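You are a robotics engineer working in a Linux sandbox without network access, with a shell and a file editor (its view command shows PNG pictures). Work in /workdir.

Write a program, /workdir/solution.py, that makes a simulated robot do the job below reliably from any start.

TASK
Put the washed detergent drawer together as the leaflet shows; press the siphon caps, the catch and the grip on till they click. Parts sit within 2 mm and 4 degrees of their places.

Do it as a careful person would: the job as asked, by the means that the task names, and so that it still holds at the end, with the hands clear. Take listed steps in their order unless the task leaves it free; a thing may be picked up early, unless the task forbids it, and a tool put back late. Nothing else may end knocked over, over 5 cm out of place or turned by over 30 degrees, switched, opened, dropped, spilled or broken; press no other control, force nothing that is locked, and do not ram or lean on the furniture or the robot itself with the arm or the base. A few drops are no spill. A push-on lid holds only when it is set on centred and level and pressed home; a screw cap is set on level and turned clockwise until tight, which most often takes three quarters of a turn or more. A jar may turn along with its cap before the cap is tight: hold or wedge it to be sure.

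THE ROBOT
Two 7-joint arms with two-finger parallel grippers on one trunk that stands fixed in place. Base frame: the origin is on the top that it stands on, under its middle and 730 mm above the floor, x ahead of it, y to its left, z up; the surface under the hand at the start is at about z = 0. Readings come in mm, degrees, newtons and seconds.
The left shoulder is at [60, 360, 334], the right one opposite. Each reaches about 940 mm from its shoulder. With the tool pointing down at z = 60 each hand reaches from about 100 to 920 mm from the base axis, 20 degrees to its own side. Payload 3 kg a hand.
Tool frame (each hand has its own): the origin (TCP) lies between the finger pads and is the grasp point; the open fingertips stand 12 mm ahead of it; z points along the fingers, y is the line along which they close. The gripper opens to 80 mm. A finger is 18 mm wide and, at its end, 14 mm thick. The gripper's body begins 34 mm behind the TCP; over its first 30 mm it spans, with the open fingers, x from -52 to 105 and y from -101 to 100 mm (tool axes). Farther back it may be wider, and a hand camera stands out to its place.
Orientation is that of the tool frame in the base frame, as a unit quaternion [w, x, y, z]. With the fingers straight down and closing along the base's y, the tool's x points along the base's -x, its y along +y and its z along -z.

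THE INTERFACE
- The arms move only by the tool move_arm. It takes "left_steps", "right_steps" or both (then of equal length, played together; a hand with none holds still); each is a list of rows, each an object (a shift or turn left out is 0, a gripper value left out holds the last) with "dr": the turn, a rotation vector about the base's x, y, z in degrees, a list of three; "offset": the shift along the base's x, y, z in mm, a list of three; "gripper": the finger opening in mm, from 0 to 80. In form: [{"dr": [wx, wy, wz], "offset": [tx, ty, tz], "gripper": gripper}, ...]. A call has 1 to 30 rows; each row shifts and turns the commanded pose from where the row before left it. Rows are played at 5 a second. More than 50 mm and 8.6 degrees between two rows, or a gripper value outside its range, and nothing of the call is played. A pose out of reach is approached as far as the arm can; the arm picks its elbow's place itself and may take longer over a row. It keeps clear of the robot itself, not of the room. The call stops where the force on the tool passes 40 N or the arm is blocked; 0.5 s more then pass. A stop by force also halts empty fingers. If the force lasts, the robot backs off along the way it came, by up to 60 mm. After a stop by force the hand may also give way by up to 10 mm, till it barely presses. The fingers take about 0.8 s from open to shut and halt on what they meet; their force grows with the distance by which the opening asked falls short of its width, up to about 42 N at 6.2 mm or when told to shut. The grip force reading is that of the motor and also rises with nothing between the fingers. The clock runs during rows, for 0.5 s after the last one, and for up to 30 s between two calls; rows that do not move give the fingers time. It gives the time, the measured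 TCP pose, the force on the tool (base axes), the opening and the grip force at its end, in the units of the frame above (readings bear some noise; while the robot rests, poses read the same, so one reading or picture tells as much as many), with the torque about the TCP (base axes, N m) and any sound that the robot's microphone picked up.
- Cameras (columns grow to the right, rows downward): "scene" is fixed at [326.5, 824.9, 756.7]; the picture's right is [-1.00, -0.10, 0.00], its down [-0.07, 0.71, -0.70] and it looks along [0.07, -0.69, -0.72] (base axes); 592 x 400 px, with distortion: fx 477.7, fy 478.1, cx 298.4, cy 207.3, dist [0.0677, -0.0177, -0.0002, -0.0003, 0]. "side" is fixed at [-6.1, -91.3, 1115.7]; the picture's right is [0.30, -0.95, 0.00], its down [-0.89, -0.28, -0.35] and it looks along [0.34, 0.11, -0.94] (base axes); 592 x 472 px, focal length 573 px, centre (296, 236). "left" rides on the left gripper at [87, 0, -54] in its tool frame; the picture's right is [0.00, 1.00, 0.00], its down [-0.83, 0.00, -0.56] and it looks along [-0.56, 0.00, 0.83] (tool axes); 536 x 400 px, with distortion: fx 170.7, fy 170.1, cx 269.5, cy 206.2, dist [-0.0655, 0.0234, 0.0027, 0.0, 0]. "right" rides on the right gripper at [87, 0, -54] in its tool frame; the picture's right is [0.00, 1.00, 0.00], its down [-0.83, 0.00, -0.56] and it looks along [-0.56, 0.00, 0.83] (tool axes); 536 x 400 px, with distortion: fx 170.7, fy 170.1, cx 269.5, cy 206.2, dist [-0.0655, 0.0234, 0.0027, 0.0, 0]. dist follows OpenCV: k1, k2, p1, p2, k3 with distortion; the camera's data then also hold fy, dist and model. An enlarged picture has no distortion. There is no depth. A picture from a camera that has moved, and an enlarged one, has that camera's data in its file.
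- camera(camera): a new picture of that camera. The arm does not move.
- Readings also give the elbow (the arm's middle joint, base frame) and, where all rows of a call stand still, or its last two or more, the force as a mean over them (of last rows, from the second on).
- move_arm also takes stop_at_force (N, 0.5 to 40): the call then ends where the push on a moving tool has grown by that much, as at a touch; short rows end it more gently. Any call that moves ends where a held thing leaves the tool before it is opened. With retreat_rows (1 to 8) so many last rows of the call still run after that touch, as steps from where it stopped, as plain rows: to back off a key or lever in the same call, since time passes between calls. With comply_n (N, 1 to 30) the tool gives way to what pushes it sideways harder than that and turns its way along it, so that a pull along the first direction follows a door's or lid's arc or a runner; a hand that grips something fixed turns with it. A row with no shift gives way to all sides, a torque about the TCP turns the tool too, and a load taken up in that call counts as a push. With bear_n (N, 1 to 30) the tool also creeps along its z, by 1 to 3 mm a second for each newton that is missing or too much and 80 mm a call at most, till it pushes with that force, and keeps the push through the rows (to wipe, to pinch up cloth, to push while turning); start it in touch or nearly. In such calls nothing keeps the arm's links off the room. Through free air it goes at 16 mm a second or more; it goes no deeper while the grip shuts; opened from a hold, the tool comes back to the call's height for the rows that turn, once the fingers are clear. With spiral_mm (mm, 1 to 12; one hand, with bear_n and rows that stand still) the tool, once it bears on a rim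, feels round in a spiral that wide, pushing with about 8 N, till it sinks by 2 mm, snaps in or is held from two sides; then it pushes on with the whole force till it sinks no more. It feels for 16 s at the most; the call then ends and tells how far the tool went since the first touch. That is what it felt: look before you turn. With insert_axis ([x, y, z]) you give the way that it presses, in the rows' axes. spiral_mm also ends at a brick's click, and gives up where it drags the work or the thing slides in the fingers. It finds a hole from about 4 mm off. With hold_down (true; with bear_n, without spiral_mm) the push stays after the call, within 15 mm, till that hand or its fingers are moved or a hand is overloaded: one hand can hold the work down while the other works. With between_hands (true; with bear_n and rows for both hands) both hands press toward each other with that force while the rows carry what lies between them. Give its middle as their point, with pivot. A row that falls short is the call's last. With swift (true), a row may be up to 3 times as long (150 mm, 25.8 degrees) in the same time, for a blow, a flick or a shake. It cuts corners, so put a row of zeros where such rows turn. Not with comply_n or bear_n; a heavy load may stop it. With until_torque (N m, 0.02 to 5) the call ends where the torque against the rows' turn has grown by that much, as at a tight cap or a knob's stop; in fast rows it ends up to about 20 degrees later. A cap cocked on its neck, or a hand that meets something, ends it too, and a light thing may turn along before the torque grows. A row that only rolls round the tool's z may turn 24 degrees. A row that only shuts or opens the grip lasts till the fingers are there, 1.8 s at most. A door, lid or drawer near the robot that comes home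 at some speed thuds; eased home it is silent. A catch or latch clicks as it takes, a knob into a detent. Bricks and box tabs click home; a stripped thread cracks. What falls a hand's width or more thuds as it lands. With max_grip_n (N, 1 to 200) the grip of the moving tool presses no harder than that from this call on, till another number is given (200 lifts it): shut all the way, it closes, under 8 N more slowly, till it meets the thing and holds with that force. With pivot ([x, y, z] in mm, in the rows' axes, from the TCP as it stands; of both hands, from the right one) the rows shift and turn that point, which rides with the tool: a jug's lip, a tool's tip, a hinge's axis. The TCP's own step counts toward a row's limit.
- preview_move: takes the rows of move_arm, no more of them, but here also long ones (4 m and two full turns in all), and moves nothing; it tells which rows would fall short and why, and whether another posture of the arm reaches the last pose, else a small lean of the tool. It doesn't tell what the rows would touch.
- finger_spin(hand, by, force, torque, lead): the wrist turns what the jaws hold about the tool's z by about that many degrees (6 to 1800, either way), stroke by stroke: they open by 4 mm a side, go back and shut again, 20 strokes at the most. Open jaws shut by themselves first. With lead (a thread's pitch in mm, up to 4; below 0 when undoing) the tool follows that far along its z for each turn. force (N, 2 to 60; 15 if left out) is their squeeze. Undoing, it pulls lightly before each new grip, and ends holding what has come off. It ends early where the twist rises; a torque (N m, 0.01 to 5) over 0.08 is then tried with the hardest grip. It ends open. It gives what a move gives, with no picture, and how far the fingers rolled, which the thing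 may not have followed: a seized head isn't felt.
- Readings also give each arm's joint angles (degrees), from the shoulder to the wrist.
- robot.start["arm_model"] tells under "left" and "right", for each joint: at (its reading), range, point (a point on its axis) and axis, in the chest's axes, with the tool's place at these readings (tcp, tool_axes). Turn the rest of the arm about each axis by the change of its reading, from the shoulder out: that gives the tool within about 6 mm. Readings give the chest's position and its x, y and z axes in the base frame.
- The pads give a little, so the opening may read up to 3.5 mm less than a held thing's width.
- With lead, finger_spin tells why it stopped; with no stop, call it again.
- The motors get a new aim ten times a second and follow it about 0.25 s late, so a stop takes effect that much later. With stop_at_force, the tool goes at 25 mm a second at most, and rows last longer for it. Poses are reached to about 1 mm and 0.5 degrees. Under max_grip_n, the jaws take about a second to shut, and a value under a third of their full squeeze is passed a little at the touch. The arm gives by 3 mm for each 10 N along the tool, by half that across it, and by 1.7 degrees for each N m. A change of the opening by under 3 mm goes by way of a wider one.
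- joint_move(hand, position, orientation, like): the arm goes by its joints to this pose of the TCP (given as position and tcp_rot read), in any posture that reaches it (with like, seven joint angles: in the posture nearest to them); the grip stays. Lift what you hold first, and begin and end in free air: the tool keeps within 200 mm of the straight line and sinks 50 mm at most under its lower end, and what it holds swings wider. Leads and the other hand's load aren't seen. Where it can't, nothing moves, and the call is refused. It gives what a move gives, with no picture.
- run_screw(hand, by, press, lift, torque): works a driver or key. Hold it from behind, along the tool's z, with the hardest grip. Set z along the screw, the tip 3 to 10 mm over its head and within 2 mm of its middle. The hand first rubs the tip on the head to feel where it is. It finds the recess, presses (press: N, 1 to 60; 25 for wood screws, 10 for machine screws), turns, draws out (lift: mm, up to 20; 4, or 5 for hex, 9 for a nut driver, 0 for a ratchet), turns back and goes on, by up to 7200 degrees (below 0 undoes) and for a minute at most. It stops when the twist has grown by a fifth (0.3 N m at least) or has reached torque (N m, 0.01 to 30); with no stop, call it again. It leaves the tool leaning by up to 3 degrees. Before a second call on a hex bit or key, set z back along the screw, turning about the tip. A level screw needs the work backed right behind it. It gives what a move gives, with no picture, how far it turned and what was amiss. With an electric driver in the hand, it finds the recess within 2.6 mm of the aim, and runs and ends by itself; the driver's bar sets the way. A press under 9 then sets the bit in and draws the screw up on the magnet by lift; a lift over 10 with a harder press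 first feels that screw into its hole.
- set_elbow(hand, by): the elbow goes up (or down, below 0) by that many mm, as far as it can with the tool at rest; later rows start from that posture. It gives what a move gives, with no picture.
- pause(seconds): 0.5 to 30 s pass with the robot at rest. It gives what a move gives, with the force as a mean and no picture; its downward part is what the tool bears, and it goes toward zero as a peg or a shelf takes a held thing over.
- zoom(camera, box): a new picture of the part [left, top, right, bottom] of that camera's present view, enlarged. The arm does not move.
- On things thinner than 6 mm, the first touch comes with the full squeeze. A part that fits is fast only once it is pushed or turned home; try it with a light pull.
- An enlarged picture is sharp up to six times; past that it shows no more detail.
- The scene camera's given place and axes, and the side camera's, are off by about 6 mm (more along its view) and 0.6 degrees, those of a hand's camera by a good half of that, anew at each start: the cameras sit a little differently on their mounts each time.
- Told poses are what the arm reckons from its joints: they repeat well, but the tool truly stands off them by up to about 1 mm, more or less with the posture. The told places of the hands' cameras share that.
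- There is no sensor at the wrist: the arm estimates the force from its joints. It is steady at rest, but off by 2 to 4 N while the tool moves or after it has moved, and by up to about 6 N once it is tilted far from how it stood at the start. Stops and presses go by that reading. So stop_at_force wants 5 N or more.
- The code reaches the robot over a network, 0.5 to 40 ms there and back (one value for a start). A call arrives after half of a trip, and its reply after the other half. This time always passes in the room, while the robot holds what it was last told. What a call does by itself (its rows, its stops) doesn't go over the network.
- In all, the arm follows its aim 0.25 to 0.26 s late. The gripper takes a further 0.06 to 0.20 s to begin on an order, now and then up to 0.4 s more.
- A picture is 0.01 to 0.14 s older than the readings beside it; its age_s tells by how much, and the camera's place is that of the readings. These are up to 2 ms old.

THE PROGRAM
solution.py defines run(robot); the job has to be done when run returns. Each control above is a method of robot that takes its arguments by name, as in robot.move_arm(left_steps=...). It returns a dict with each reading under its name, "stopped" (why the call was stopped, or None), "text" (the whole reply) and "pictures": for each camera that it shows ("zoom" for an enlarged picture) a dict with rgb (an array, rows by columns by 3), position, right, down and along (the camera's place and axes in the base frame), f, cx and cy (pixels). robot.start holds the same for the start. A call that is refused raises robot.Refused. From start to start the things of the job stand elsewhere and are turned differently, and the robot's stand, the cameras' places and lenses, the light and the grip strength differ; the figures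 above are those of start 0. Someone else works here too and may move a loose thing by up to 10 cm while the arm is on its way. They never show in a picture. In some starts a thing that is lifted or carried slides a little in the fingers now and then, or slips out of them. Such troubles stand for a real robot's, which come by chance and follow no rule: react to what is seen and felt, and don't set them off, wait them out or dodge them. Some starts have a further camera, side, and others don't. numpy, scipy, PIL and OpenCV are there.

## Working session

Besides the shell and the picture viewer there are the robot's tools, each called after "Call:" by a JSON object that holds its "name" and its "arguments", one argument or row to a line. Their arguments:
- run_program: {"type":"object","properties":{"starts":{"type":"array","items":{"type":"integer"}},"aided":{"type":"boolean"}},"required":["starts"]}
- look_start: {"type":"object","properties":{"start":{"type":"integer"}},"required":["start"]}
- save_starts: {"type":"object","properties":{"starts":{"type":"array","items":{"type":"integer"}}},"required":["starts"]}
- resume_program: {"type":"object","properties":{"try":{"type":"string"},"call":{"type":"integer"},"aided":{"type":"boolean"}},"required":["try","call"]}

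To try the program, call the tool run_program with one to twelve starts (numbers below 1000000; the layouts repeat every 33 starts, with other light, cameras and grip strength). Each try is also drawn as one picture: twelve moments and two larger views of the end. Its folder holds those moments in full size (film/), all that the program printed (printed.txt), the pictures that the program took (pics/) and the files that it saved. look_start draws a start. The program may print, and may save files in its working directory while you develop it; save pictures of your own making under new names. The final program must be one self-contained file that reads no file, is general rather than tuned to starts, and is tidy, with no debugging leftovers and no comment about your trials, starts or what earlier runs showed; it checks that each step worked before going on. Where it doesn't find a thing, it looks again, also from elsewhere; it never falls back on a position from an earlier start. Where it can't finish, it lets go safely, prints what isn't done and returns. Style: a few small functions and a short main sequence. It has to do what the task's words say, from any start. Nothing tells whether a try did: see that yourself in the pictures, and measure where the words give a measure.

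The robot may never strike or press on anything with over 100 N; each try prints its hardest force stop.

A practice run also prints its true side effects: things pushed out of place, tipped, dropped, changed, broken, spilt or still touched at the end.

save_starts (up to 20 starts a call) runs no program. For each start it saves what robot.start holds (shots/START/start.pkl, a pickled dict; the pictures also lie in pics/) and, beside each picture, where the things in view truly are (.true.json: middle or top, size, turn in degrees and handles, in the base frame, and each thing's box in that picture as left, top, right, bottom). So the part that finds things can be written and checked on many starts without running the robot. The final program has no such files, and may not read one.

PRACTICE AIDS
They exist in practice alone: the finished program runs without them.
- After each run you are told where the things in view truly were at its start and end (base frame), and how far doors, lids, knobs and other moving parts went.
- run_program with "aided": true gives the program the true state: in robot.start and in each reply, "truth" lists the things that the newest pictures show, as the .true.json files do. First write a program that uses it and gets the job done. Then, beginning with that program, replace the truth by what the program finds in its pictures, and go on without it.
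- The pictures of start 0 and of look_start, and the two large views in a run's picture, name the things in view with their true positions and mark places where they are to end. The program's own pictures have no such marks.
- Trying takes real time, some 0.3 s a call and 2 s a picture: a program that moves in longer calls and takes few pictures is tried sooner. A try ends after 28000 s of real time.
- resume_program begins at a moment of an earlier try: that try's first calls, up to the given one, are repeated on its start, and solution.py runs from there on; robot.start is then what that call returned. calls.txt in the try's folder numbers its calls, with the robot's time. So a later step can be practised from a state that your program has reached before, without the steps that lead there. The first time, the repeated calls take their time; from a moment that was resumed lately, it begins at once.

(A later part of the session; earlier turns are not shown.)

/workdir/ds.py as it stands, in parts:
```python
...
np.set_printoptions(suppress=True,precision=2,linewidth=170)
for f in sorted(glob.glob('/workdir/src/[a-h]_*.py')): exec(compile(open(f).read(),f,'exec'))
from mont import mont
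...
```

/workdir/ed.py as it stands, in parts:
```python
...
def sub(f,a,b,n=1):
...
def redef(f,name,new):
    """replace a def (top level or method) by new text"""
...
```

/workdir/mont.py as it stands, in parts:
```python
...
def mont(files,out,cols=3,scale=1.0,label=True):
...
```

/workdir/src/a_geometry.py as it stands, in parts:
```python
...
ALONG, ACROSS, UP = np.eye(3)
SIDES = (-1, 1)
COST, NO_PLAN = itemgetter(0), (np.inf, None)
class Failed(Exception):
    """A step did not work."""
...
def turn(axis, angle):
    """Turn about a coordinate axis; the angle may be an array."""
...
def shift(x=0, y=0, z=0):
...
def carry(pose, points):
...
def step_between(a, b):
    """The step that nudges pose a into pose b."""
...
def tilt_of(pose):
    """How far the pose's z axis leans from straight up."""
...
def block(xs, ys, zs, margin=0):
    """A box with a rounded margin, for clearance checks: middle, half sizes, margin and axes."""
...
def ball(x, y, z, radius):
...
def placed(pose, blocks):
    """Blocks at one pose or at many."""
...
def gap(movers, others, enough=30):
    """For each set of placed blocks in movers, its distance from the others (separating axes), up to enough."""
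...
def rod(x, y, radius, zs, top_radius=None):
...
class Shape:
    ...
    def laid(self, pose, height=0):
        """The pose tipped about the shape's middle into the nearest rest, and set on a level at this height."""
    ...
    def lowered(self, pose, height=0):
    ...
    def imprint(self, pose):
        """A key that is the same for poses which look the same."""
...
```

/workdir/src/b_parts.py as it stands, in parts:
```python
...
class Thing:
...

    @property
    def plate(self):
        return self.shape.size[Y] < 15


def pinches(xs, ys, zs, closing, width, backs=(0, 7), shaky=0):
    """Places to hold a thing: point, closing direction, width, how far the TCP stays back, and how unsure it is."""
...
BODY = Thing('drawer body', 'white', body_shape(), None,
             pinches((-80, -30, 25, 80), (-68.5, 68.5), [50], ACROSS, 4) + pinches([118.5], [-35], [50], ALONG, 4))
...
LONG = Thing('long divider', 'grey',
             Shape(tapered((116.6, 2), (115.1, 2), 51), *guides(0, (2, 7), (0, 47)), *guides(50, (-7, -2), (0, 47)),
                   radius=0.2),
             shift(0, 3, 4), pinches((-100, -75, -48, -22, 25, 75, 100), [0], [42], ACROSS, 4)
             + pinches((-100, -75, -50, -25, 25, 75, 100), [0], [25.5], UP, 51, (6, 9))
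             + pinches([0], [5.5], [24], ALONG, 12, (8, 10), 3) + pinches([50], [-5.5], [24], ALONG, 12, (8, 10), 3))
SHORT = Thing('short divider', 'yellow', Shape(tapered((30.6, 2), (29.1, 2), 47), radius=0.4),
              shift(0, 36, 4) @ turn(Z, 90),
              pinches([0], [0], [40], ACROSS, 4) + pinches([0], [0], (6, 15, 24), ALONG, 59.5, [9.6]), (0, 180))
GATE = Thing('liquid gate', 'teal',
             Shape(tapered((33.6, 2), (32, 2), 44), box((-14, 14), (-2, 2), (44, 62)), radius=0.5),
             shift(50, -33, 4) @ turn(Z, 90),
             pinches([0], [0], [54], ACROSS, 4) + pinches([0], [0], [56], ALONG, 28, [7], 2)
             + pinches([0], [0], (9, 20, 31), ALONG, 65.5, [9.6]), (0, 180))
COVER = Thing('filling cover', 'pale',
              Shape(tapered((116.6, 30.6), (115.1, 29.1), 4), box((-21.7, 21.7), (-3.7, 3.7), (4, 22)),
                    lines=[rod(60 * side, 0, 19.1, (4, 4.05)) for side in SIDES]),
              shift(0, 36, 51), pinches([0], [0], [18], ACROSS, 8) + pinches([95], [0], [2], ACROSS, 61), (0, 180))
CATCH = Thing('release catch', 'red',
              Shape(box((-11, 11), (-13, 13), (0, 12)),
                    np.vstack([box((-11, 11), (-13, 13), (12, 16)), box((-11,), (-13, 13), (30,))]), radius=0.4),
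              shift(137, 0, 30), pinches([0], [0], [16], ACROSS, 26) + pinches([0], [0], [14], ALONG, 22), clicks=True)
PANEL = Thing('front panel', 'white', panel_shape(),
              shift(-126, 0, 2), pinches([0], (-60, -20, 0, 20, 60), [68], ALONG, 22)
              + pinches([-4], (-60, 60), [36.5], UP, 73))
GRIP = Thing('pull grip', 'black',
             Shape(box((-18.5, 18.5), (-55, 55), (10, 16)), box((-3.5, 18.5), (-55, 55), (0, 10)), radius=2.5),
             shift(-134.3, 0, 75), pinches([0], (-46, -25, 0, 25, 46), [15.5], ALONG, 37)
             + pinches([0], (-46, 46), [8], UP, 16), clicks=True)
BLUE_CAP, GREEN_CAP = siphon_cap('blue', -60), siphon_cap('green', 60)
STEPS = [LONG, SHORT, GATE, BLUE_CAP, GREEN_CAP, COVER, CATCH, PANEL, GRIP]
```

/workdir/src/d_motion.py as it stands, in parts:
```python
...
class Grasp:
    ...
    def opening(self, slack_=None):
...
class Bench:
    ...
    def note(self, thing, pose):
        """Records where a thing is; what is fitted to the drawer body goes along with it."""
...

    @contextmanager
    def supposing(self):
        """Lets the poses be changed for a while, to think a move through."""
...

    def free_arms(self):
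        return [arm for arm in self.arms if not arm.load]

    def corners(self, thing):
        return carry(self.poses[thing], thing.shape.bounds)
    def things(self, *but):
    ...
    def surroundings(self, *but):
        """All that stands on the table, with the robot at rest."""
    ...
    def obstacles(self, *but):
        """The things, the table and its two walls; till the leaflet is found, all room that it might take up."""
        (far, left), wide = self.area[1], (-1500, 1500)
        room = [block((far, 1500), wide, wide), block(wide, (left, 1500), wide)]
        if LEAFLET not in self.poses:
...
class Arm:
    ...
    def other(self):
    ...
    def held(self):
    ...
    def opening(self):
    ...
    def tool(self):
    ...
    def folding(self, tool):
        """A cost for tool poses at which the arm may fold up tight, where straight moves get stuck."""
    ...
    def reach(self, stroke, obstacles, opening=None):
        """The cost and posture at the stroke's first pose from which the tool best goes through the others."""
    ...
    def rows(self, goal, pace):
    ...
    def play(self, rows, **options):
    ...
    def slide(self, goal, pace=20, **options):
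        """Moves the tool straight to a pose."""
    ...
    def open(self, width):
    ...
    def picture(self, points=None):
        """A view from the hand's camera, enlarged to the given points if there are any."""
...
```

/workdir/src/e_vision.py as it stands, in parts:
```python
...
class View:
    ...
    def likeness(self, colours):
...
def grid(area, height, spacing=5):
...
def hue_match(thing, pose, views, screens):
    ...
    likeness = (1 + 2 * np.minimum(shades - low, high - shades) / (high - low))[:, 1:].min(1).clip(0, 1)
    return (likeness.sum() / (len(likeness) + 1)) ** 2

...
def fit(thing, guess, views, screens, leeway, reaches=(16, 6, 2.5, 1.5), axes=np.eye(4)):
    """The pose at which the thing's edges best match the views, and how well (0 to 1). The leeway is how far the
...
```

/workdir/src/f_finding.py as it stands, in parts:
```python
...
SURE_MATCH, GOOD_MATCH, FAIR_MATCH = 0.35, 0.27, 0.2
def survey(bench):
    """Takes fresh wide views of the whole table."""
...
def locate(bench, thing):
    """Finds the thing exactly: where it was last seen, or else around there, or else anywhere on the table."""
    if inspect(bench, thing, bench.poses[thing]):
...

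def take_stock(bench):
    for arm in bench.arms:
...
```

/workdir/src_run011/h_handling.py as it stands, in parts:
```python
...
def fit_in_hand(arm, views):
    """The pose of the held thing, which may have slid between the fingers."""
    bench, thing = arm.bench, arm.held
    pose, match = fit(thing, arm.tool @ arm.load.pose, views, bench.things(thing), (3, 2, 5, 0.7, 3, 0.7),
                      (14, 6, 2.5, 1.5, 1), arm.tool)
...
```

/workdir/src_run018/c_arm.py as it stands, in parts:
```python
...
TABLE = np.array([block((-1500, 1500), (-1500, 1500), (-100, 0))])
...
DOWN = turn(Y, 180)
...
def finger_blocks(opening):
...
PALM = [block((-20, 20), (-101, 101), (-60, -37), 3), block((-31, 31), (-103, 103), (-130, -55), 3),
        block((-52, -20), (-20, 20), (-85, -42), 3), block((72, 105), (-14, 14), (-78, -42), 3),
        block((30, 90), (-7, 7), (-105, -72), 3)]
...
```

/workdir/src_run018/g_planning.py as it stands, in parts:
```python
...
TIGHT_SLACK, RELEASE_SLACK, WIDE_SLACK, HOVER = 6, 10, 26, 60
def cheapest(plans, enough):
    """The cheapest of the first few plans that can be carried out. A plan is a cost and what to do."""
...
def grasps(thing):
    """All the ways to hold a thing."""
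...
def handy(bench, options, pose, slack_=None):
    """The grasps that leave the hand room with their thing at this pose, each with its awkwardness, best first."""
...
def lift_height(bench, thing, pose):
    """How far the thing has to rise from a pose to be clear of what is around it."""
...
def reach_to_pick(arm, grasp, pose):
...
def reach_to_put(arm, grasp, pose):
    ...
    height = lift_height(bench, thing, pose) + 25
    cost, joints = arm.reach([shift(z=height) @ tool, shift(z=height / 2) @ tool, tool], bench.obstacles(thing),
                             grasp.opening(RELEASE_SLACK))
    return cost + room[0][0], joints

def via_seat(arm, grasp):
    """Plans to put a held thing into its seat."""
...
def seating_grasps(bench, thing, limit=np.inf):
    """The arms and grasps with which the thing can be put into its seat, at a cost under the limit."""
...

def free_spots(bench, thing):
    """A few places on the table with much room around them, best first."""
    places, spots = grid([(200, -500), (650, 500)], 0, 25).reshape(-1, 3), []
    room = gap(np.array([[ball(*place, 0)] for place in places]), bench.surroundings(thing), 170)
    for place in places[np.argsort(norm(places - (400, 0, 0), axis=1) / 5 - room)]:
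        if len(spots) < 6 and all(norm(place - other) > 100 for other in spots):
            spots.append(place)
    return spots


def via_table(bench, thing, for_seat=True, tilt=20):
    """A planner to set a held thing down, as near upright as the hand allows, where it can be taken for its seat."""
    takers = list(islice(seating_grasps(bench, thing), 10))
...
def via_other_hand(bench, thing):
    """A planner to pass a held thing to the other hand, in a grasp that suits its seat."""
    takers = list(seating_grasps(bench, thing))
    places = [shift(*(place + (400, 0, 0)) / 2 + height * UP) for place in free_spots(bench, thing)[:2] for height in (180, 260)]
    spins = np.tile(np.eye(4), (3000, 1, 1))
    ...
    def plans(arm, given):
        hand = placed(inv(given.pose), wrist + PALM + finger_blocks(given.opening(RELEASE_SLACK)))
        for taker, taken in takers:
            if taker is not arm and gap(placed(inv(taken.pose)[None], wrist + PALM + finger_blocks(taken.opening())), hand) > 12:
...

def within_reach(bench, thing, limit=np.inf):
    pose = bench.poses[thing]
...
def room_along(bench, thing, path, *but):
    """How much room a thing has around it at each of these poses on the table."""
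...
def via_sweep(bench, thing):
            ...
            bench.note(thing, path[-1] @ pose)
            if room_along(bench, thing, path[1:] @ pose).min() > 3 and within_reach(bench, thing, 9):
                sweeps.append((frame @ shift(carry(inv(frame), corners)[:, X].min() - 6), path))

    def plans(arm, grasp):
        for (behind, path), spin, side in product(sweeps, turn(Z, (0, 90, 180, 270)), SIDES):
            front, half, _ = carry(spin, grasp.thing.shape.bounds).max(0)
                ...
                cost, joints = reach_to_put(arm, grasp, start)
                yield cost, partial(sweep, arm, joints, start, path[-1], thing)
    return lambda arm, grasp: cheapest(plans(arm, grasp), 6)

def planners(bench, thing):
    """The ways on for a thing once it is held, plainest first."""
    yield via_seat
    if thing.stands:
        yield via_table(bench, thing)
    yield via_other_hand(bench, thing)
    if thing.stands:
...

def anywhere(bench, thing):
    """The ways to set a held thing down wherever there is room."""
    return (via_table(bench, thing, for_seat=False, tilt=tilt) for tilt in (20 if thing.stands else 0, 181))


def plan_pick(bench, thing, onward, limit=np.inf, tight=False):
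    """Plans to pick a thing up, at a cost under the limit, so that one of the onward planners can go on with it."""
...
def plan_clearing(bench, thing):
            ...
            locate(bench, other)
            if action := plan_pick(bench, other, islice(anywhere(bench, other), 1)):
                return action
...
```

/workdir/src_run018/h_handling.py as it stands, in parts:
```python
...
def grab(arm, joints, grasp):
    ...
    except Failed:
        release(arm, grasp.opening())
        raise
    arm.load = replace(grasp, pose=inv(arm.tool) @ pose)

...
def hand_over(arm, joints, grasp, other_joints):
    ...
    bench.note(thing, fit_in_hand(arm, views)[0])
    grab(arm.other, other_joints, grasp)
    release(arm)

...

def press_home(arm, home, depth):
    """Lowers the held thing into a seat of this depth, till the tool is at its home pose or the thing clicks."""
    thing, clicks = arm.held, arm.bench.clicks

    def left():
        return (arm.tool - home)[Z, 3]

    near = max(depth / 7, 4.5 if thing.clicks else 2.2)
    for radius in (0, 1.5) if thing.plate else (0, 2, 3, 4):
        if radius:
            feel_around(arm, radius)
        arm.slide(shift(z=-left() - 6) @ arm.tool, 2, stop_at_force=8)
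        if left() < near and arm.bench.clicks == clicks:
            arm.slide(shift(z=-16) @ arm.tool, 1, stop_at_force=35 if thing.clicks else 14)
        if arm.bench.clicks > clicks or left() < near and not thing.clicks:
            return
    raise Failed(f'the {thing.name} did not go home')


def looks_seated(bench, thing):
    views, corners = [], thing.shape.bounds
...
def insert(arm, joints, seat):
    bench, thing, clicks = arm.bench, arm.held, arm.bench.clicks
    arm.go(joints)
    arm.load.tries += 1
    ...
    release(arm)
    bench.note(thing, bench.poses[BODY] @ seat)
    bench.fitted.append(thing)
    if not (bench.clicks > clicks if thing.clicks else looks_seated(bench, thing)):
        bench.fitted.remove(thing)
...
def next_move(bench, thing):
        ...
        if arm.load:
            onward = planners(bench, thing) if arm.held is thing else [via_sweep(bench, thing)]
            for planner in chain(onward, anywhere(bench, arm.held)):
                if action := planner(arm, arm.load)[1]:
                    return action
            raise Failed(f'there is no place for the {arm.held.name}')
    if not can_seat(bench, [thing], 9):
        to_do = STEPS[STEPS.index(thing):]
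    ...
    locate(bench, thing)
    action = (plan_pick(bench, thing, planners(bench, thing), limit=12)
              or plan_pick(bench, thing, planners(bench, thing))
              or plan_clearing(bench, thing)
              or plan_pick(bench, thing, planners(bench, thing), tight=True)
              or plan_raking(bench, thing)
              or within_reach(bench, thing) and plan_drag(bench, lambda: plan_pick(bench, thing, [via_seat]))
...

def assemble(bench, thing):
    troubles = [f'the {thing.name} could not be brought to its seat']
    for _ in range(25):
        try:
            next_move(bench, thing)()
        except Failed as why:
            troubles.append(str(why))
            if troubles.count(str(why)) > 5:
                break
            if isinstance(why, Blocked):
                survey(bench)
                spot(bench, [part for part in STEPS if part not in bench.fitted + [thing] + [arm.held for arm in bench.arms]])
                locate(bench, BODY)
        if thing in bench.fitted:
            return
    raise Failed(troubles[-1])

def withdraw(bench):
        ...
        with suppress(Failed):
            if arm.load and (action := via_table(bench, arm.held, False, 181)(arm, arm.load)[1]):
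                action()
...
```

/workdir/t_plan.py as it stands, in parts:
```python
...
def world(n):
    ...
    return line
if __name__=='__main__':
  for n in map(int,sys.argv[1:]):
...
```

```bash
cd /workdir && cat > edit2.py <<'E'
from ed import *
sub('e','return (likeness.sum() / (len(likeness) + 1)) ** 2','return likeness.sum() / (len(likeness) + 1)')
sub('g','''    cost, joints = arm.reach([shift(z=height) @ tool, shift(z=height / 2) @ tool, tool], bench.obstacles(thing),
                             grasp.opening(RELEASE_SLACK))
''','''    stroke = [shift(z=height) @ tool, shift(z=height / 2) @ tool, tool @ shift(z=-HOVER), tool]
    cost, joints = arm.reach(stroke, bench.obstacles(thing), grasp.opening(RELEASE_SLACK))
''')
redef('g','via_table','''
@cache
def landings(grasp):
    """The ways to let a held thing go on the table, upright ones first: the pose that it comes to rest in,
    the pose nearest to that which the hand allows, and how likely it is to topple instead (surely at 1)."""
    shape, hand, found = grasp.thing.shape, PALM + finger_blocks(grasp.opening(RELEASE_SLACK)), {}
    for lean in range(-90, 91, 5):
        pose = shape.lowered(DOWN @ turn(Y, lean) @ shift(*-carry(grasp.pose, shape.middle)) @ grasp.pose)
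        rest = shape.laid(pose)
        tip, size = norm(step_between(pose, rest)[3:]), np.ptp(carry(rest, shape.corners), axis=0)
        if gap(placed(pose @ inv(grasp.pose)[None], hand), TABLE) > 0.6:
            wobble = (tip + 4) / min(35, np.degrees(np.arctan2(size[:2].min(), size[Z])))
            found.setdefault(shape.imprint(rest), []).append((rest, pose, wobble))
    return sorted((min(ways, key=itemgetter(2)) for ways in found.values()), key=lambda way: tilt_of(way[0]))


def via_table(bench, thing, onward=(), steady=True):
    """A planner to set a held thing down, where it can be taken again for one of the onward planners."""
    spots = np.array([shift(*spot) @ turn(Z, yaw) for spot in free_spots(bench, thing) for yaw in range(0, 360, 45)])
    leads_on = cache(lambda arm, grasp: any(planner(arm, grasp)[1] for planner in onward))
    good_spots = {}

    def spots_for(rest):
        roomy = spots[room_along(bench, thing, spots @ rest) > 20]
        if not onward or not len(roomy):
            return roomy
        options = product(handy(bench, grasps(thing), roomy[0] @ rest, WIDE_SLACK), bench.arms)
        takers = list(islice(((arm, grasp) for (_, grasp), arm in options if leads_on(arm, grasp)), 10))
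        return (spot for spot in roomy
                if any(handy(bench, [grasp], spot @ rest, WIDE_SLACK) and reach_to_pick(arm, grasp, spot @ rest)[0] < 6
                       for arm, grasp in takers))

    def plans(arm, grasp):
        for rest, pose, wobble in (way for way in landings(grasp) if way[2] < 0.7 or not steady):
            if (key := thing.shape.imprint(rest)) not in good_spots:
                good_spots[key] = list(islice(spots_for(rest), 16))
            for spot in good_spots[key]:
                cost, joints = reach_to_put(arm, grasp, spot @ pose)
                yield cost + 15 * wobble + tilt_of(rest) / 10, partial(set_down, arm, joints, spot @ pose)
    return lambda arm, grasp: cheapest(plans(arm, grasp), 3)
''')
sub('g','''    takers = list(seating_grasps(bench, thing))
''','''    takers = cache(lambda: list(seating_grasps(bench, thing)))
''')
sub('g','for taker, taken in takers:','for taker, taken in takers():')
redef('g','planners','''
def planners(bench, thing):
    """The ways on for a thing once it is held, plainest first."""
    plain = [via_seat, via_table(bench, thing, [via_seat]), via_other_hand(bench, thing)]
    return plain + [via_table(bench, thing, plain)]
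''')
redef('g','anywhere','''
def anywhere(bench, thing):
    """The ways to put a held thing aside."""
    return [via_table(bench, thing, [via_seat]), via_table(bench, thing), via_table(bench, thing, steady=False)]
''')
sub('g','islice(anywhere(bench, other), 1)','anywhere(bench, other)[:2]')
sub('h','via_table(bench, arm.held, False, 181)','via_table(bench, arm.held, steady=False)')
sub('h','arm.load = replace(grasp, pose=inv(arm.tool) @ pose)','arm.load = replace(grasp)')
sub('d','''room = [block((far, 1500), wide, wide), block(wide, (left, 1500), wide)]''','''room = [block((far, 1500), wide, wide, 15), block(wide, (left, 1500), wide, 15)]''')
# handling
redef('h','pick','''
def is_fast(arm):
    """Tries by a light pull whether the held thing is fast in its seat: then the drawer body comes along."""
    bench, start, seat = arm.bench, arm.tool, arm.held.seat
    if norm((bench.poses[arm.held] - bench.poses[BODY] @ seat)[:3, 3]) > 10:
        return False
    arm.slide(shift(z=10) @ start, 2, stop_at_force=12)
    body, match = fit(BODY, shift(z=4) @ bench.poses[BODY], [arm.picture(bench.corners(BODY))], bench.things(BODY),
                      (3, 3, 6, 3, 3, 1), (14, 6, 2.5, 1.5))
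    fast = match > GOOD_MATCH and (body @ seat - seat)[Z, 3] > 4
    if fast:
        arm.slide(start, 2, stop_at_force=12)
    return fast


def pick(arm, joints, grasp):
    bench, thing = arm.bench, grasp.thing
    grab(arm, joints, grasp)
    if is_fast(arm):
        release(arm)
        bench.count_as_fitted(thing)
    else:
        arm.slide(shift(z=lift_height(bench, thing, bench.poses[thing]) + 25) @ arm.tool, 10)
''')
sub('d','''    @contextmanager
    def supposing''','''    def count_as_fitted(self, thing):
        self.note(thing, self.poses[BODY] @ thing.seat)
        self.fitted.append(thing)

    @contextmanager
    def supposing''')
redef('h','press_home','''
def press_home(arm, home, depth):
    """Lowers the held thing into a seat of this depth, till the tool is at its home pose or the thing clicks."""
    bench, thing = arm.bench, arm.held

    def left():
        return (arm.tool - home)[Z, 3]

    near = max(depth / 7, 4.5) if thing.clicks else depth / 9
    for radius in (0, 1.5) if thing.plate else (0, 2, 3, 4):
        if radius:
            feel_around(arm, radius)
        arm.slide(shift(z=-left() - 6) @ arm.tool, 2, stop_at_force=8)
        if left() < near and bench.clicks < 1:
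            arm.slide(shift(z=-16) @ arm.tool, 1, stop_at_force=35 if thing.clicks else 14)
        if bench.clicks > 0 if thing.clicks else left() < near:
            return
    if not is_fast(arm):
        raise Failed(f'the {thing.name} did not go home')
''')
sub('h','''    bench, thing, clicks = arm.bench, arm.held, arm.bench.clicks
    arm.go(joints)''','''    bench, thing = arm.bench, arm.held
    arm.go(joints)''')
sub('h','''    bench.note(thing, bench.poses[BODY] @ seat)
    bench.fitted.append(thing)
    if not (bench.clicks > clicks if''','''    bench.count_as_fitted(thing)
    if not (bench.clicks > 0 if''')
redef('h','assemble','''
def assemble(bench, thing):
    bench.clicks, troubles = 0, [f'the {thing.name} could not be brought to its seat']
    for _ in range(25):
        if thing in bench.fitted:
            return
        try:
            next_move(bench, thing)()
        except Failed as why:
            troubles.append(str(why))
            if troubles.count(str(why)) > 5:
                break
            if isinstance(why, Blocked):
                look_again(bench, thing)
    raise Failed(troubles[-1])
''')
sub('f','''def take_stock(''','''def look_again(bench, *but):
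    """Notes anew where the drawer body and the loose parts are."""
    survey(bench)
    spot(bench, [part for part in bench.loose_parts() if part not in but])
    locate(bench, BODY)


def take_stock(''')
sub('d','''    def corners(self''','''    def loose_parts(self):
        return [part for part in STEPS if part not in self.fitted + [arm.held for arm in self.arms]]

    def corners(self''')
E
python3 edit2.py; sed -i 's/def set_down(a,j,p): go(a,j); OUT.append(.*/def set_down(a,j,p): go(a,j); q=a.load.thing.shape.laid(p); OUT.append("down(%s %.0f,%.0f t%.0f>%.0f)"%(a.load.thing.name[-5:],*p[:2,3],tilt_of(p),tilt_of(q))); drop(a,q)/' t_plan.py; (timeout 570 python3 t_nr2.py 0 4 11 13 19 22 26 28 > o1.txt 2>&1 &  timeout 570 python3 t_nr2.py 8 9 12 16 17 20 21 25 > o2.txt 2>&1; wait); cat o1.txt o2.txt
```

```text
0  | l0 | r15 | r15 | r0 | l0 | l0 | l0 | r0 | l0 50s
4  | div l0 over(100,-22) | r15 | gat l45 down( gate 496,-396 t70>90) r0 over(0,0)#1 | cap r0 down(panel 475,-375 t0>0) r45 down(n cap 600,-200 t0>0) r0 | l0 | r15 | r0 | r15 | gri l0 down( grip 300,-175 t0>0) r30 120s
11  | div r0 over(25,-48) | r0 | r0 | l0 | cap r60 down(n cap 600,-225 t0>0) r0 | r45 | l0 | l0 | r0 64s
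13  | div l0 over(75,-22) | r0 | r0 | l0 | l0 | l0 | l0 | r0 | r0 63s
19  | div l0 over(25,-80)#1 | r15 | r0 | cap drag[17. 10. -0.] l15 | r0 | r0 | r0 | r0 | l0 70s
22  | div l0 over(75,-22) | r0 | r0 | l15 | l0 | r15 | r0 | l0 | r45 59s
26  | div l0 over(75,-22) | l15 | l45 | r0 | r0 | r0 | cat drag[-0.  3. 12.] r0 down(catch 325,-125 t0>0) r0 | l0 | l0 56s
28  | div l0 over(-50,25) | r0 | r0 | l15 | r0 | r0 | r30 | r0 | r0 64s
8  | div l15*16 down(vider 350,-425 t0>0) l0 | r15 | r15 | l0 | r0 | r15 | l0 | l0 | l0 50s
9  | r0 | r0 | r0 | r0 | r45 | l0 | cat l15 down(catch 250,-250 t0>0) l0 | r0 | r0 50s
12  | r0 | r0 | r0 | l0 | l0 | l0 | cat l0 down(catch 250,-225 t0>0) l0 | r0 | r0 51s
16  | l0 | r0 | r0 | l0 | r0 | r0 | l15#8 | r0 | r0 34s
17  | r0 | r0 | r0 | l0 | l0 | l0 | cat r30 sweep[  0. 100.] down(panel 375,-225 t0>0) l0 down(panel 375,-225 t0>0) l0 down(panel 375,-225 t0>0) l0 down(panel 375,-225 t0>0) l0 ! | ! | l0#2 143s
20  | l0 | r0 | r0 | r0 | r0 | r15 | cat l45 down(catch 250,-175 t0>0) l0 | r0 | r15 46s
21  | r0 | r15 | r15 | r0 | r0 | r0 | cat drag[17.  0. 12.] r15 down(catch 600,-125 t0>0) r0 | r0 | gri l0 down( grip 400,-100 t0>0) r0 84s
25  | l0 | r0 | r0 | cap drag[20. -0.  0.] l15 | l0 | l15 | r45 | r0 | r0 93s
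```

```bash
cd /workdir && sed -i "s#glob.glob('/workdir/src/\[a-h\]_\*.py')#glob.glob('/workdir/%s/[a-h]_*.py'%os.environ.get('SRC','src'))#" ds.py && (SRC=src_run018 timeout 570 python3 t_nr2.py 4 17 16 > o1.txt 2>&1 & python3 t_map.py 4 17 16 8; wait); cat o1.txt
```

```text
4  | div l15 down(vider 468,-375 t15>0) r0 | r15 | l45*4 | cap r0 down(panel 475,-375 t0>0) l45 down(n cap 600,-200 t0>0) r0 | l0 | r15 | r0 | r15 | gri l0 down( grip 300,-175 t0>0) r30 74s
17  | r0 | r0 | r0 | l0 | l0 | l0 | cat r30 sweep[  0. 100.] down(panel 375,-225 t0>0) l0 down(panel 375,-225 t0>0) l0 down(panel 375,-225 t0>0) l0 down(panel 375,-225 t0>0) l0 ! | ! | l0#2 117s
16  | l0 | r0 | r0 | l0 | r0 | r0 | l15#8 | r0 | r0 26s
```

View /workdir/pics/m.png

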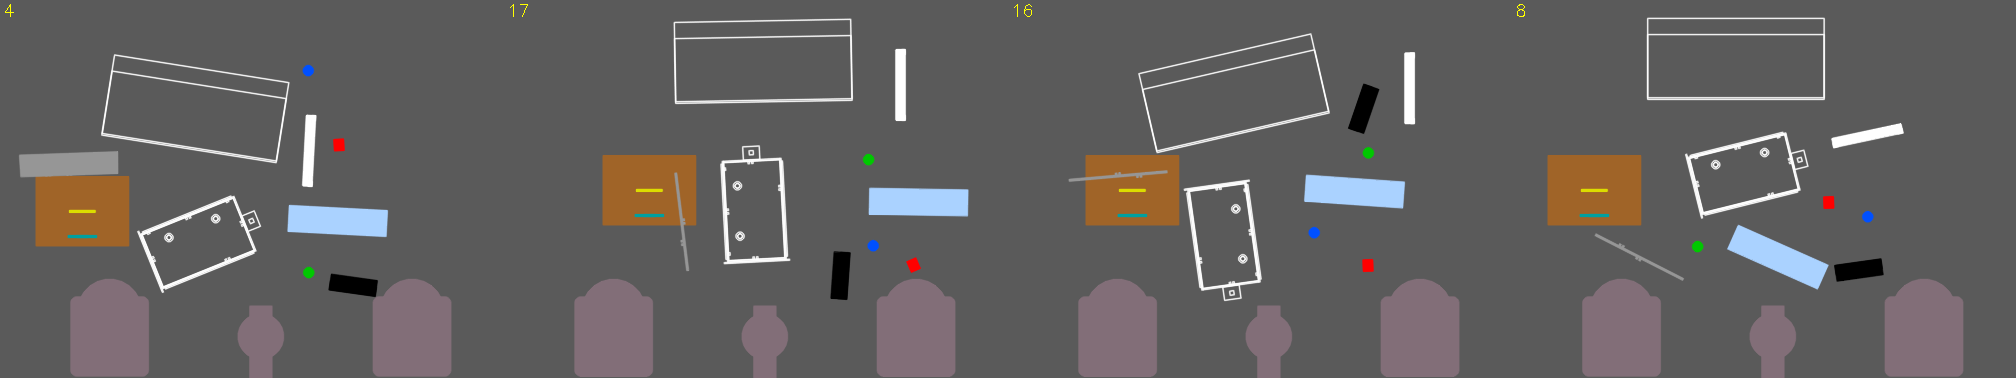

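```bash
cd /workdir && cat > edit3.py <<'E'
from ed import *
sub('g','shift(z=height / 2) @ tool, tool @ shift(z=-HOVER), tool]','shift(z=HOVER) @ tool, shift(z=HOVER / 2) @ tool, tool]')
redef('h','release','''
def release(arm, back=UP, width=None):
    """Lets go, and draws the hand back."""
    arm.load = None
    arm.open(width or arm.opening + RELEASE_SLACK)
    arm.play(arm.rows(shift(*HOVER * back) @ arm.tool, 15) + [{'gripper': 80}])
''')
sub('h','release(arm, grasp.opening())','release(arm, -goal[:3, Z], grasp.opening())')
sub('h','''    grab(arm.other, other_joints, grasp)
    release(arm)''','''    grab(arm.other, other_joints, grasp)
    release(arm, -arm.tool[:3, Z])''')
redef('g','within_reach','''
def pick_cost(bench, thing, limit=np.inf):
    """About what it costs to pick the thing up where it lies, if it is under the limit."""
    pose = bench.poses[thing]
    options = product(handy(bench, grasps(thing), pose), bench.arms)
    costs = (cost + reach_to_pick(arm, grasp, pose)[0] for (cost, grasp), arm in options if cost < limit)
    return next((cost for cost in costs if cost < limit), np.inf)


def within_reach(bench, thing):
    return pick_cost(bench, thing) < np.inf
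''')
sub('g','''> 3 and within_reach(bench, thing, 9):
                sweeps.append((frame @''','''> 3 and (cost := pick_cost(bench, thing, 9)) < 9:
                sweeps.append((cost, frame @''')
sub('g','for (behind, path), spin, side in product(sweeps,','for (later, behind, path), spin, side in product(sorted(sweeps, key=COST),')
sub('g','yield cost, partial(sweep','yield cost + later, partial(sweep')
sub('g','''    room = gap(np.array([[ball(*place, 0)] for place in places]), bench.surroundings(thing), 170)
''','''    reserved = [ball(*bench.poses[bench.wanted][:3, 3], 150)] if thing is not bench.wanted else []
    room = gap(np.array([[ball(*place, 0)] for place in places]), np.vstack([bench.surroundings(thing), *reserved]), 170)
''')
sub('d','''    def free_arms(self):''','''    @property
    def wanted(self):
        """The part whose turn it is."""
        return next((part for part in STEPS if part not in self.fitted), None)

    def free_arms(self):''')
E
python3 edit3.py; (timeout 570 python3 t_nr2.py 4 > o1.txt 2>&1 &  timeout 570 python3 t_nr2.py 17 > o2.txt 2>&1; wait); cat o1.txt o2.txt
```

```text
4  | div l0 over(100,-22) | r15 | gat l45 down( gate 496,-396 t70>90) r0 over(0,0)#1 | cap r0 down(panel 450,-400 t0>0) l45 down(n cap 600,-200 t0>0) r0 | l0 | r15 | r0 | r15 | gri l0 down( grip 300,-175 t0>0) r30 120s
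17  | r0 | r0 | r0 | l0 | l0 | l0 | cat r30 sweep[26. 97.] down(panel 500,-375 t0>0) l0 down(catch 375,-200 t0>0) l0 | r0 | l0#2 114s
```

```bash
cd /workdir && cat > e11.py <<'E'
from t_plan import *
b,T=world(4)
for th in (LONG,SHORT): b.count_as_fitted(th)
b.rough.discard(GATE); p=b.poses[GATE]
for c,g in handy(b,grasps(GATE),p):
    for a in b.arms:
        r=reach_to_pick(a,g,p)[0]
        if r<np.inf: print(a.name,round(180-tilt_of(p@inv(g.pose))),g.width,round(c,1),round(r,1),round(a.folding(p@inv(g.pose)@shift(z=-60)),1),round(via_seat(a,g)[0],1))
E
python3 e11.py
```

```text
left 0 65.5 1.4 22.1 16.0 inf
left 0 65.5 1.4 21.1 16.0 inf
left 0 28 3.0 21.3 16.0 inf
left 30 65.5 4.4 6.1 0.0 inf
left 30 65.5 4.4 6.8 0.0 inf
left 30 65.5 4.4 7.4 0.0 inf
left 30 65.5 4.6 6.8 0.0 inf
left 45 4 5.5 13.4 0.0 6.9
left 45 4 5.5 13.6 0.0 inf
left 45 65.5 5.9 0.9 0.0 inf
left 60 4 6.0 3.9 0.0 inf
left 30 28 6.0 8.4 0.0 inf
left 30 28 6.0 8.9 0.0 inf
left 30 65.5 6.1 5.0 0.0 inf
left 60 4 7.0 2.7 0.0 inf
left 45 28 7.5 0.9 0.0 inf
left 45 28 7.5 1.6 0.0 inf
left 75 4 7.5 4.8 0.0 inf
left 45 65.5 8.0 0.9 0.0 inf
left 60 28 9.0 0.7 0.0 inf
left 75 28 13.1 5.0 0.0 inf
```

```bash
cd /workdir && cat > edit4.py <<'E'
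from ed import *
sub('h','''    action = (plan_pick(bench, thing, planners(bench, thing), limit=12)
              or plan_pick(bench, thing, planners(bench, thing))
              or plan_clearing(bench, thing)
              or plan_pick(bench, thing, planners(bench, thing), tight=True)
''','''    onward = planners(bench, thing)
    action = (plan_pick(bench, thing, onward[:-1], limit=12)
              or plan_pick(bench, thing, onward)
              or plan_clearing(bench, thing)
              or plan_pick(bench, thing, onward, tight=True)
''')
E
python3 edit4.py; cat > t_fall.py <<'E'
"""offline: part k of layout n fallen somewhere on its way; python3 t_fall.py seeds..."""
from t_plan import *
import t_plan
def go(a,j):
    if not a.other.load: setj(a.other,a.REST)
    setj(a,j)
t_plan.go=go
def case(seed):
    r=np.random.default_rng(seed); th=[LONG,SHORT,GATE,BLUE_CAP,COVER,CATCH,PANEL,GRIP][seed%8]
    while True:
        n=int(r.integers(33)); b,T=world(n)
        if th in T: break
    for p in STEPS[:STEPS.index(th)]: b.count_as_fitted(p)
    while True:
        spin=np.eye(4); spin[:3,:3]=Rotation.random(random_state=r).as_matrix(); rest=th.shape.laid(spin@shift(*-th.shape.middle))
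        if np.ptp(carry(rest,th.shape.corners)[:,2])>max(45,1.6*th.shape.size.min()) and tilt_of(rest)>1 or th.plate and tilt_of(rest)<1: continue
        at=T[th][:2,3]+r.uniform()*((b.poses[BODY]@th.seat)-T[th])[:2,3]+r.normal(0,30,2); p=shift(*at)@rest
        if room_along(b,th,p[None])[0]>0: break
    b.poses[th]=p; return b,th,n,p
if __name__=='__main__':
    for seed in map(int,sys.argv[1:]):
        b,th,n,p=case(seed); t=time.time(); room=room_along(b,th,p[None])[0]
        print(seed,'L%d'%n,th.name[-7:],p[:2,3].round(),'t%.0f room %.0f'%(tilt_of(p),room),simulate(b,[th]),'%.0fs'%(time.time()-t),flush=True)
E
(timeout 570 python3 t_fall.py $(seq 0 2 60) > o1.txt 2>&1 &  timeout 570 python3 t_fall.py $(seq 1 2 60) > o2.txt 2>&1; wait); sort -n o1.txt o2.txt
```

```text
0 L28 divider [338. 134.] t90 room 8  | div r0 over(50,-22) 25s
1 L15 divider [248. 281.] t90 room 3  | div NONE ! 16s
2 L27 id gate [241.  95.] t90 room 7  | gat drag[ 17. -10.   0.] l0 down( gate 622,322 t90>90) l0 over(-0,0) 50s
3 L26 hon cap [156.  96.] t180 room 9  | cap r0 down(n cap 550,-175 t180>180) r0 over(-0,0) 81s
4 L23 g cover [156. -68.] t146 room 30  | cov NONE ! 14s
5 L22 e catch [ 442. -252.] t90 room 30  | cat l0 down(panel 600,275 t0>0) l45 down(catch 379,-300 t15>0) l0 15s
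6 L14 t panel [ 507. -234.] t90 room 30  | pan r0 over(3,-0) 19s
7 L31 ll grip [ 444. -116.] t180 room 23  | gri NONE ! 4s
8 L23 divider [520. 438.] t90 room 30  | div l0 over(75,-22) 17s
9 L13 divider [213. -41.] t90 room 11  | div drag[40.  0.  0.] l0 over(-0,0) 20s
10 L25 id gate [213. 143.] t90 room 26  | gat r0 over(0,0) 7s
11 L4 hon cap [357. 114.] t86 room 28  | cap NONE ! 26s
12 L20 g cover [ 230. -151.] t0 room 30  | r15 3s
13 L29 e catch [ 448. -235.] t90 room 30  | cat l0 down(catch 611,311 t90>90) l45 down(catch 597,297 t15>0) l0 18s
14 L4 t panel [352. 128.] t0 room 6  | r0 7s
15 L30 ll grip [256. 119.] t180 room 30  | gri NONE ! 9s
16 L17 divider [245. 237.] t90 room 0  | div r3 over(25,-75) 24s
17 L24 divider [358. -44.] t90 room 4  | div l0 down(vider 624,200 t90>90) l0 over(0,-0) 14s
18 L29 id gate [248. 106.] t90 room 4  | gat r0*3 sweep[-26.  97.] NONE ! 21s
19 L19 hon cap [ 188. -116.] t86 room 30  | cap drag[17. 10. -0.] l11 down(n cap 600,252 t5>0) l0 19s
20 L29 g cover [ 294. -360.] t146 room 30  | cov NONE ! 8s
21 L9 e catch [ 256. -155.] t90 room 25  | cat l30 down(catch 265,-250 t90>90) l15 down(catch 255,-250 t20>0) l0 28s
22 L25 t panel [ 423. -291.] t90 room 30  | pan l0 over(-4,0) 15s
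23 L1 ll grip [470. -44.] t180 room 9  | gri NONE ! 5s
24 L12 divider [208. 342.] t91 room 12  | div l30 down( gate 621,429 t75>90) r2 over(75,-22) 51s
25 L16 divider [254. 239.] t90 room 8  | div NONE ! 11s
26 L28 id gate [259. 195.] t90 room 8  | gat r0 down( gate 178,-78 t90>90) l0 over(-0,0) 17s
27 L0 hon cap [286. 123.] t86 room 18  | cap l0 sweep[-26.  97.] down(cover 408,-458 t90>146) r26 down(n cap 600,-377 t5>0) r0 25s
28 L21 g cover [ 448. -303.] t0 room 30  | r0 3s
29 L30 e catch [239. -99.] t90 room 30  | cat drag[20.  3. 12.] r45 down(catch 375,46 t15>0) r0 24s
30 L3 t panel [ 469. -227.] t90 room 1  | pan l0 over(-4,0) 18s
31 L18 ll grip [ 193. -124.] t90 room 30  | gri l0 over(0,-0) 15s
32 L28 divider [401. 242.] t91 room 17  | div l2 over(75,-22) 24s
33 L29 divider [460.  53.] t90 room 24  | div NONE ! 10s
34 L2 id gate [187. 250.] t90 room 16  | gat NONE ! 14s
35 L3 hon cap [ 501. -238.] t86 room 30  | cap r0 sweep[  -0. -100.] down(panel 200,150 t0>0) r26 down(n cap 600,-498 t5>0) r0 24s
36 L12 g cover [ 286. -197.] t0 room 2  | l0 5s
37 L5 e catch [ 155. -183.] t90 room 30  | cat l15 down(catch 210,-200 t95>90) l45 down(catch 228,-197 t15>0) l0 18s
38 L8 t panel [ 496. -177.] t0 room 30  | r0 3s
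39 L32 ll grip [172. -10.] t180 room 30  | gri NONE ! 4s
40 L18 divider [188. 301.] t90 room 13  | div r12 over(-102,-22) 20s
41 L21 divider [326. 284.] t90 room 11  | div r0 down(vider 400,24 t90>90) l0 over(-0,0) 35s
42 L2 id gate [220. 192.] t90 room 5  | gat NONE ! 8s
43 L16 hon cap [255. -79.] t86 room 30  | cap l4 down(n cap 220,-100 t85>86) l11 down(n cap 202,-100 t5>0) l0 61s
44 L22 g cover [ 222. -493.] t146 room 30  | cov NONE ! 8s
45 L30 e catch [192. 171.] t90 room 9  | cat drag[20.  3. 12.] r0 down( grip 600,-50 t0>0) l45 down(catch 300,21 t15>0) r0 35s
46 L16 t panel [ 588. -287.] t90 room 18  | pan r0 over(-4,0) 18s
47 L3 ll grip [ 276. -182.] t90 room 14  | gri l0 over(-7,0) 21s
48 L4 divider [460. 387.] t90 room 7  | div l3 over(75,-22) 16s
50 L25 id gate [343.  99.] t90 room 30  | gat r0 over(0,0) 6s
52 L31 g cover [ 287. -202.] t146 room 30  | cov NONE ! 9s
54 L10 t panel [ 382. -294.] t0 room 30  | l0 3s
56 L12 divider [212. 191.] t90 room 6  | div r2 over(0,75) 31s
58 L16 id gate [245. 209.] t90 room 1  | gat drag[  0. -40.  -0.] r0 down( gate 378,-522 t90>90) r0 over(0,0)#5 30s
60 L5 g cover [193. -90.] t146 room 12  | cov NONE ! 16s
```

```bash
cd /workdir && cat > edit5.py <<'E'
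from ed import *
sub('b','''              pinches([0], [0], [40], ACROSS, 4) + pinches([0], [0], (6, 15, 24), ALONG, 59.5, [9.6]), (0, 180))''',
'''              pinches([0], [0], [40], ACROSS, 4) + pinches([0], [0], (6, 15, 24, 40), ALONG, 59.5, [9.6])
              + pinches((0, 20), [0], [23.5], UP, 47, [9.6]), (0, 180))''')
sub('b','''             + pinches([0], [0], (9, 20, 31), ALONG, 65.5, [9.6]), (0, 180))''',
'''             + pinches([0], [0], (9, 20, 31), ALONG, 65.5, [9.6]) + pinches([0], [0], [31], UP, 62, [9.6])
             + pinches([27], [0], [22], UP, 44, [9.6], 1), (0, 180))''')
sub('b',"pinches([0], [0], [56], ALONG, 28, [7], 2)","pinches([0], [0], [56], ALONG, 28, (7, 9.6), 2)")
sub('b','''                    lines=[rod(60 * side, 0, 19.1, (4, 4.05)) for side in SIDES]),
              shift(0, 36, 51), pinches([0], [0], [18], ACROSS, 8) + pinches([95], [0], [2], ACROSS, 61), (0, 180))''',
'''                    lines=[rod(60 * s, 0, 19.1, (4, 4.05)) for s in SIDES],
                    blocks=[block((-21.7, 21.7), (-3.7, 3.7), (4, 22)), block((-43, 43), (-13, 13), (0, 4))]
                    + [block((77 * s, 116.6 * s), (-13, 13), (0, 4)) for s in SIDES]
                    + [block((-116.6, 116.6), (13 * s, 30.6 * s), (0, 4)) for s in SIDES]),
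              shift(0, 36, 51), pinches([0], [0], [18], ACROSS, 8) + pinches([95], [0], [2], ACROSS, 61, (0, 7, 9.6), 1)
              + pinches([96.8], [0], [2], ALONG, 40.5, shaky=1), (0, 180))''')
sub('b',"+ pinches([0], (-46, 46), [8], UP, 16), clicks=True)","+ pinches([0], (-46, 46), [8], UP, 16) + pinches([7.5], (-40, 0, 40), [4], ALONG, 22, [7]), clicks=True)")
redef('g','free_spots','''
def free_spots(bench, thing):
    """A few places on the table with much room around them, and not by the part whose turn it is; best first."""
    places, spots = grid(bench.area + [(0, 130), (-130, -130)], 0, 25).reshape(-1, 3), []
    places = places[places[:, X] > 190]
    reserved = [ball(*bench.poses[bench.wanted][:3, 3], 150)] if thing is not bench.wanted else []
    room = gap(np.array([[ball(*place, 0)] for place in places]), np.vstack([bench.surroundings(thing), *reserved]), 170)
    for place in places[np.argsort(norm(places - (400, 0, 0), axis=1) / 5 - room)]:
        if len(spots) < 8 and all(norm(place - other) > 100 for other in spots):
            spots.append(place)
    return spots
''')
E
python3 edit5.py; sed -i 's/        spin=np.eye(4); spin\[:3,:3\]=Rotation.random(random_state=r).as_matrix(); /        spin=np.eye(4); spin[:3,:3]=Rotation.random(random_state=r).as_matrix()\n        if th is BLUE_CAP: spin=spin@turn(Z,np.degrees(np.arctan2(-spin[Z,X],spin[Z,Y])))\n        /' t_fall.py
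(timeout 570 python3 t_fall.py 1 4 7 11 15 18 20 23 25 49 51 53 55 57 59 > o1.txt 2>&1 &  timeout 570 python3 t_fall.py 27 33 34 35 39 42 44 52 60 61 62 63 > o2.txt 2>&1; wait); sort -n o1.txt o2.txt
```

```text
1 L15 divider [248. 281.] t90 room 3  | div NONE ! 25s
4 L23 g cover [156. -68.] t146 room 30  | cov r4 over(-97,-0)#9 8s
7 L31 ll grip [ 444. -116.] t180 room 23  | gri r0 over(8,0) 12s
11 L4 hon cap [357. 114.] t86 room 27  | cap NONE ! 29s
15 L30 ll grip [256. 119.] t180 room 30  | gri drag[ 0.  3. 12.] r0 over(8,-0) 21s
18 L29 id gate [248. 106.] t90 room 4  | gat l0*2 down( gate 590,321 t90>90) l0 over(0,-0) 25s
20 L29 g cover [ 294. -360.] t146 room 30  | cov l4 over(97,-0) 8s
23 L1 ll grip [470. -44.] t180 room 9  | gri r0 over(8,-0) 12s
25 L16 divider [254. 239.] t90 room 8  | div NONE ! 20s
27 L0 hon cap [286. 124.] t86 room 18  | cap l0 sweep[-26.  97.] down(cover 398,-443 t90>146) r26 down(n cap 589,-386 t5>0) r0 35s
33 L29 divider [460.  53.] t90 room 24  | div l0 down(vider 573,307 t90>90) l0 over(0,-0) 18s
34 L2 id gate [187. 250.] t90 room 16  | gat NONE ! 23s
35 L3 hon cap [ 501. -238.] t86 room 30  | cap r0 sweep[ 26. -97.] down(panel 215,115 t0>0) r26 down(n cap 615,-362 t5>0) r0 34s
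39 L32 ll grip [172. -10.] t180 room 30  | gri r0 over(8,0) 13s
42 L2 id gate [220. 192.] t90 room 5  | gat drag[-16. -17.  24.] r0 down( gate 584,-360 t90>90) r0 over(-0,0) 39s
44 L22 g cover [ 222. -493.] t146 room 30  | cov r4*6 over(-97,0) 9s
49 L1 divider [343. 231.] t90 room 5  | div r0 down(vider 273,-202 t90>90) l0 over(-0,0) 19s
51 L12 hon cap [ 215. -184.] t86 room 30  | cap l4 down(n cap 604,454 t85>86) l26 down(n cap 589,441 t5>0) l0 57s
52 L31 g cover [ 287. -202.] t146 room 30  | cov l4 over(-97,0) 9s
53 L24 e catch [ 355. -427.] t148 room 30  | cat r2 down(catch 576,215 t105>90) l15 down(catch 586,219 t20>0) l0 19s
55 L31 ll grip [ 414. -138.] t90 room 30  | gri r0 over(0,0) 19s
57 L2 divider [277.  48.] t90 room 13  | div r0 down(vider 592,-360 t90>90) r0 over(-0,-0) 18s
59 L26 hon cap [151.  50.] t180 room 30  | cap r0 down(n cap 515,-185 t180>180) r0 over(0,-0) 80s
60 L5 g cover [193. -90.] t146 room 12  | cov r4 over(-97,0) 10s
61 L13 e catch [292. 165.] t90 room 18  | cat drag[ 17. -10.   0.] r30 down(catch 300,-310 t90>90) r45 down(catch 319,-310 t15>0) l0 40s
62 L14 t panel [ 492. -178.] t90 room 5  | pan l0 over(3,0) 18s
63 L15 ll grip [ 352. -119.] t180 room 30  | gri l0 over(8,0) 15s
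```

```bash
cd /workdir && cat > t_fmap.py <<'E'
from t_fall import *
from t_map import top
mont([top(case(int(s))[0],s,.4) for s in sys.argv[1:]],'pics/m.png',3)
E
python3 t_fmap.py 1 11 25 34 27 35
```

```text
(no output)
```

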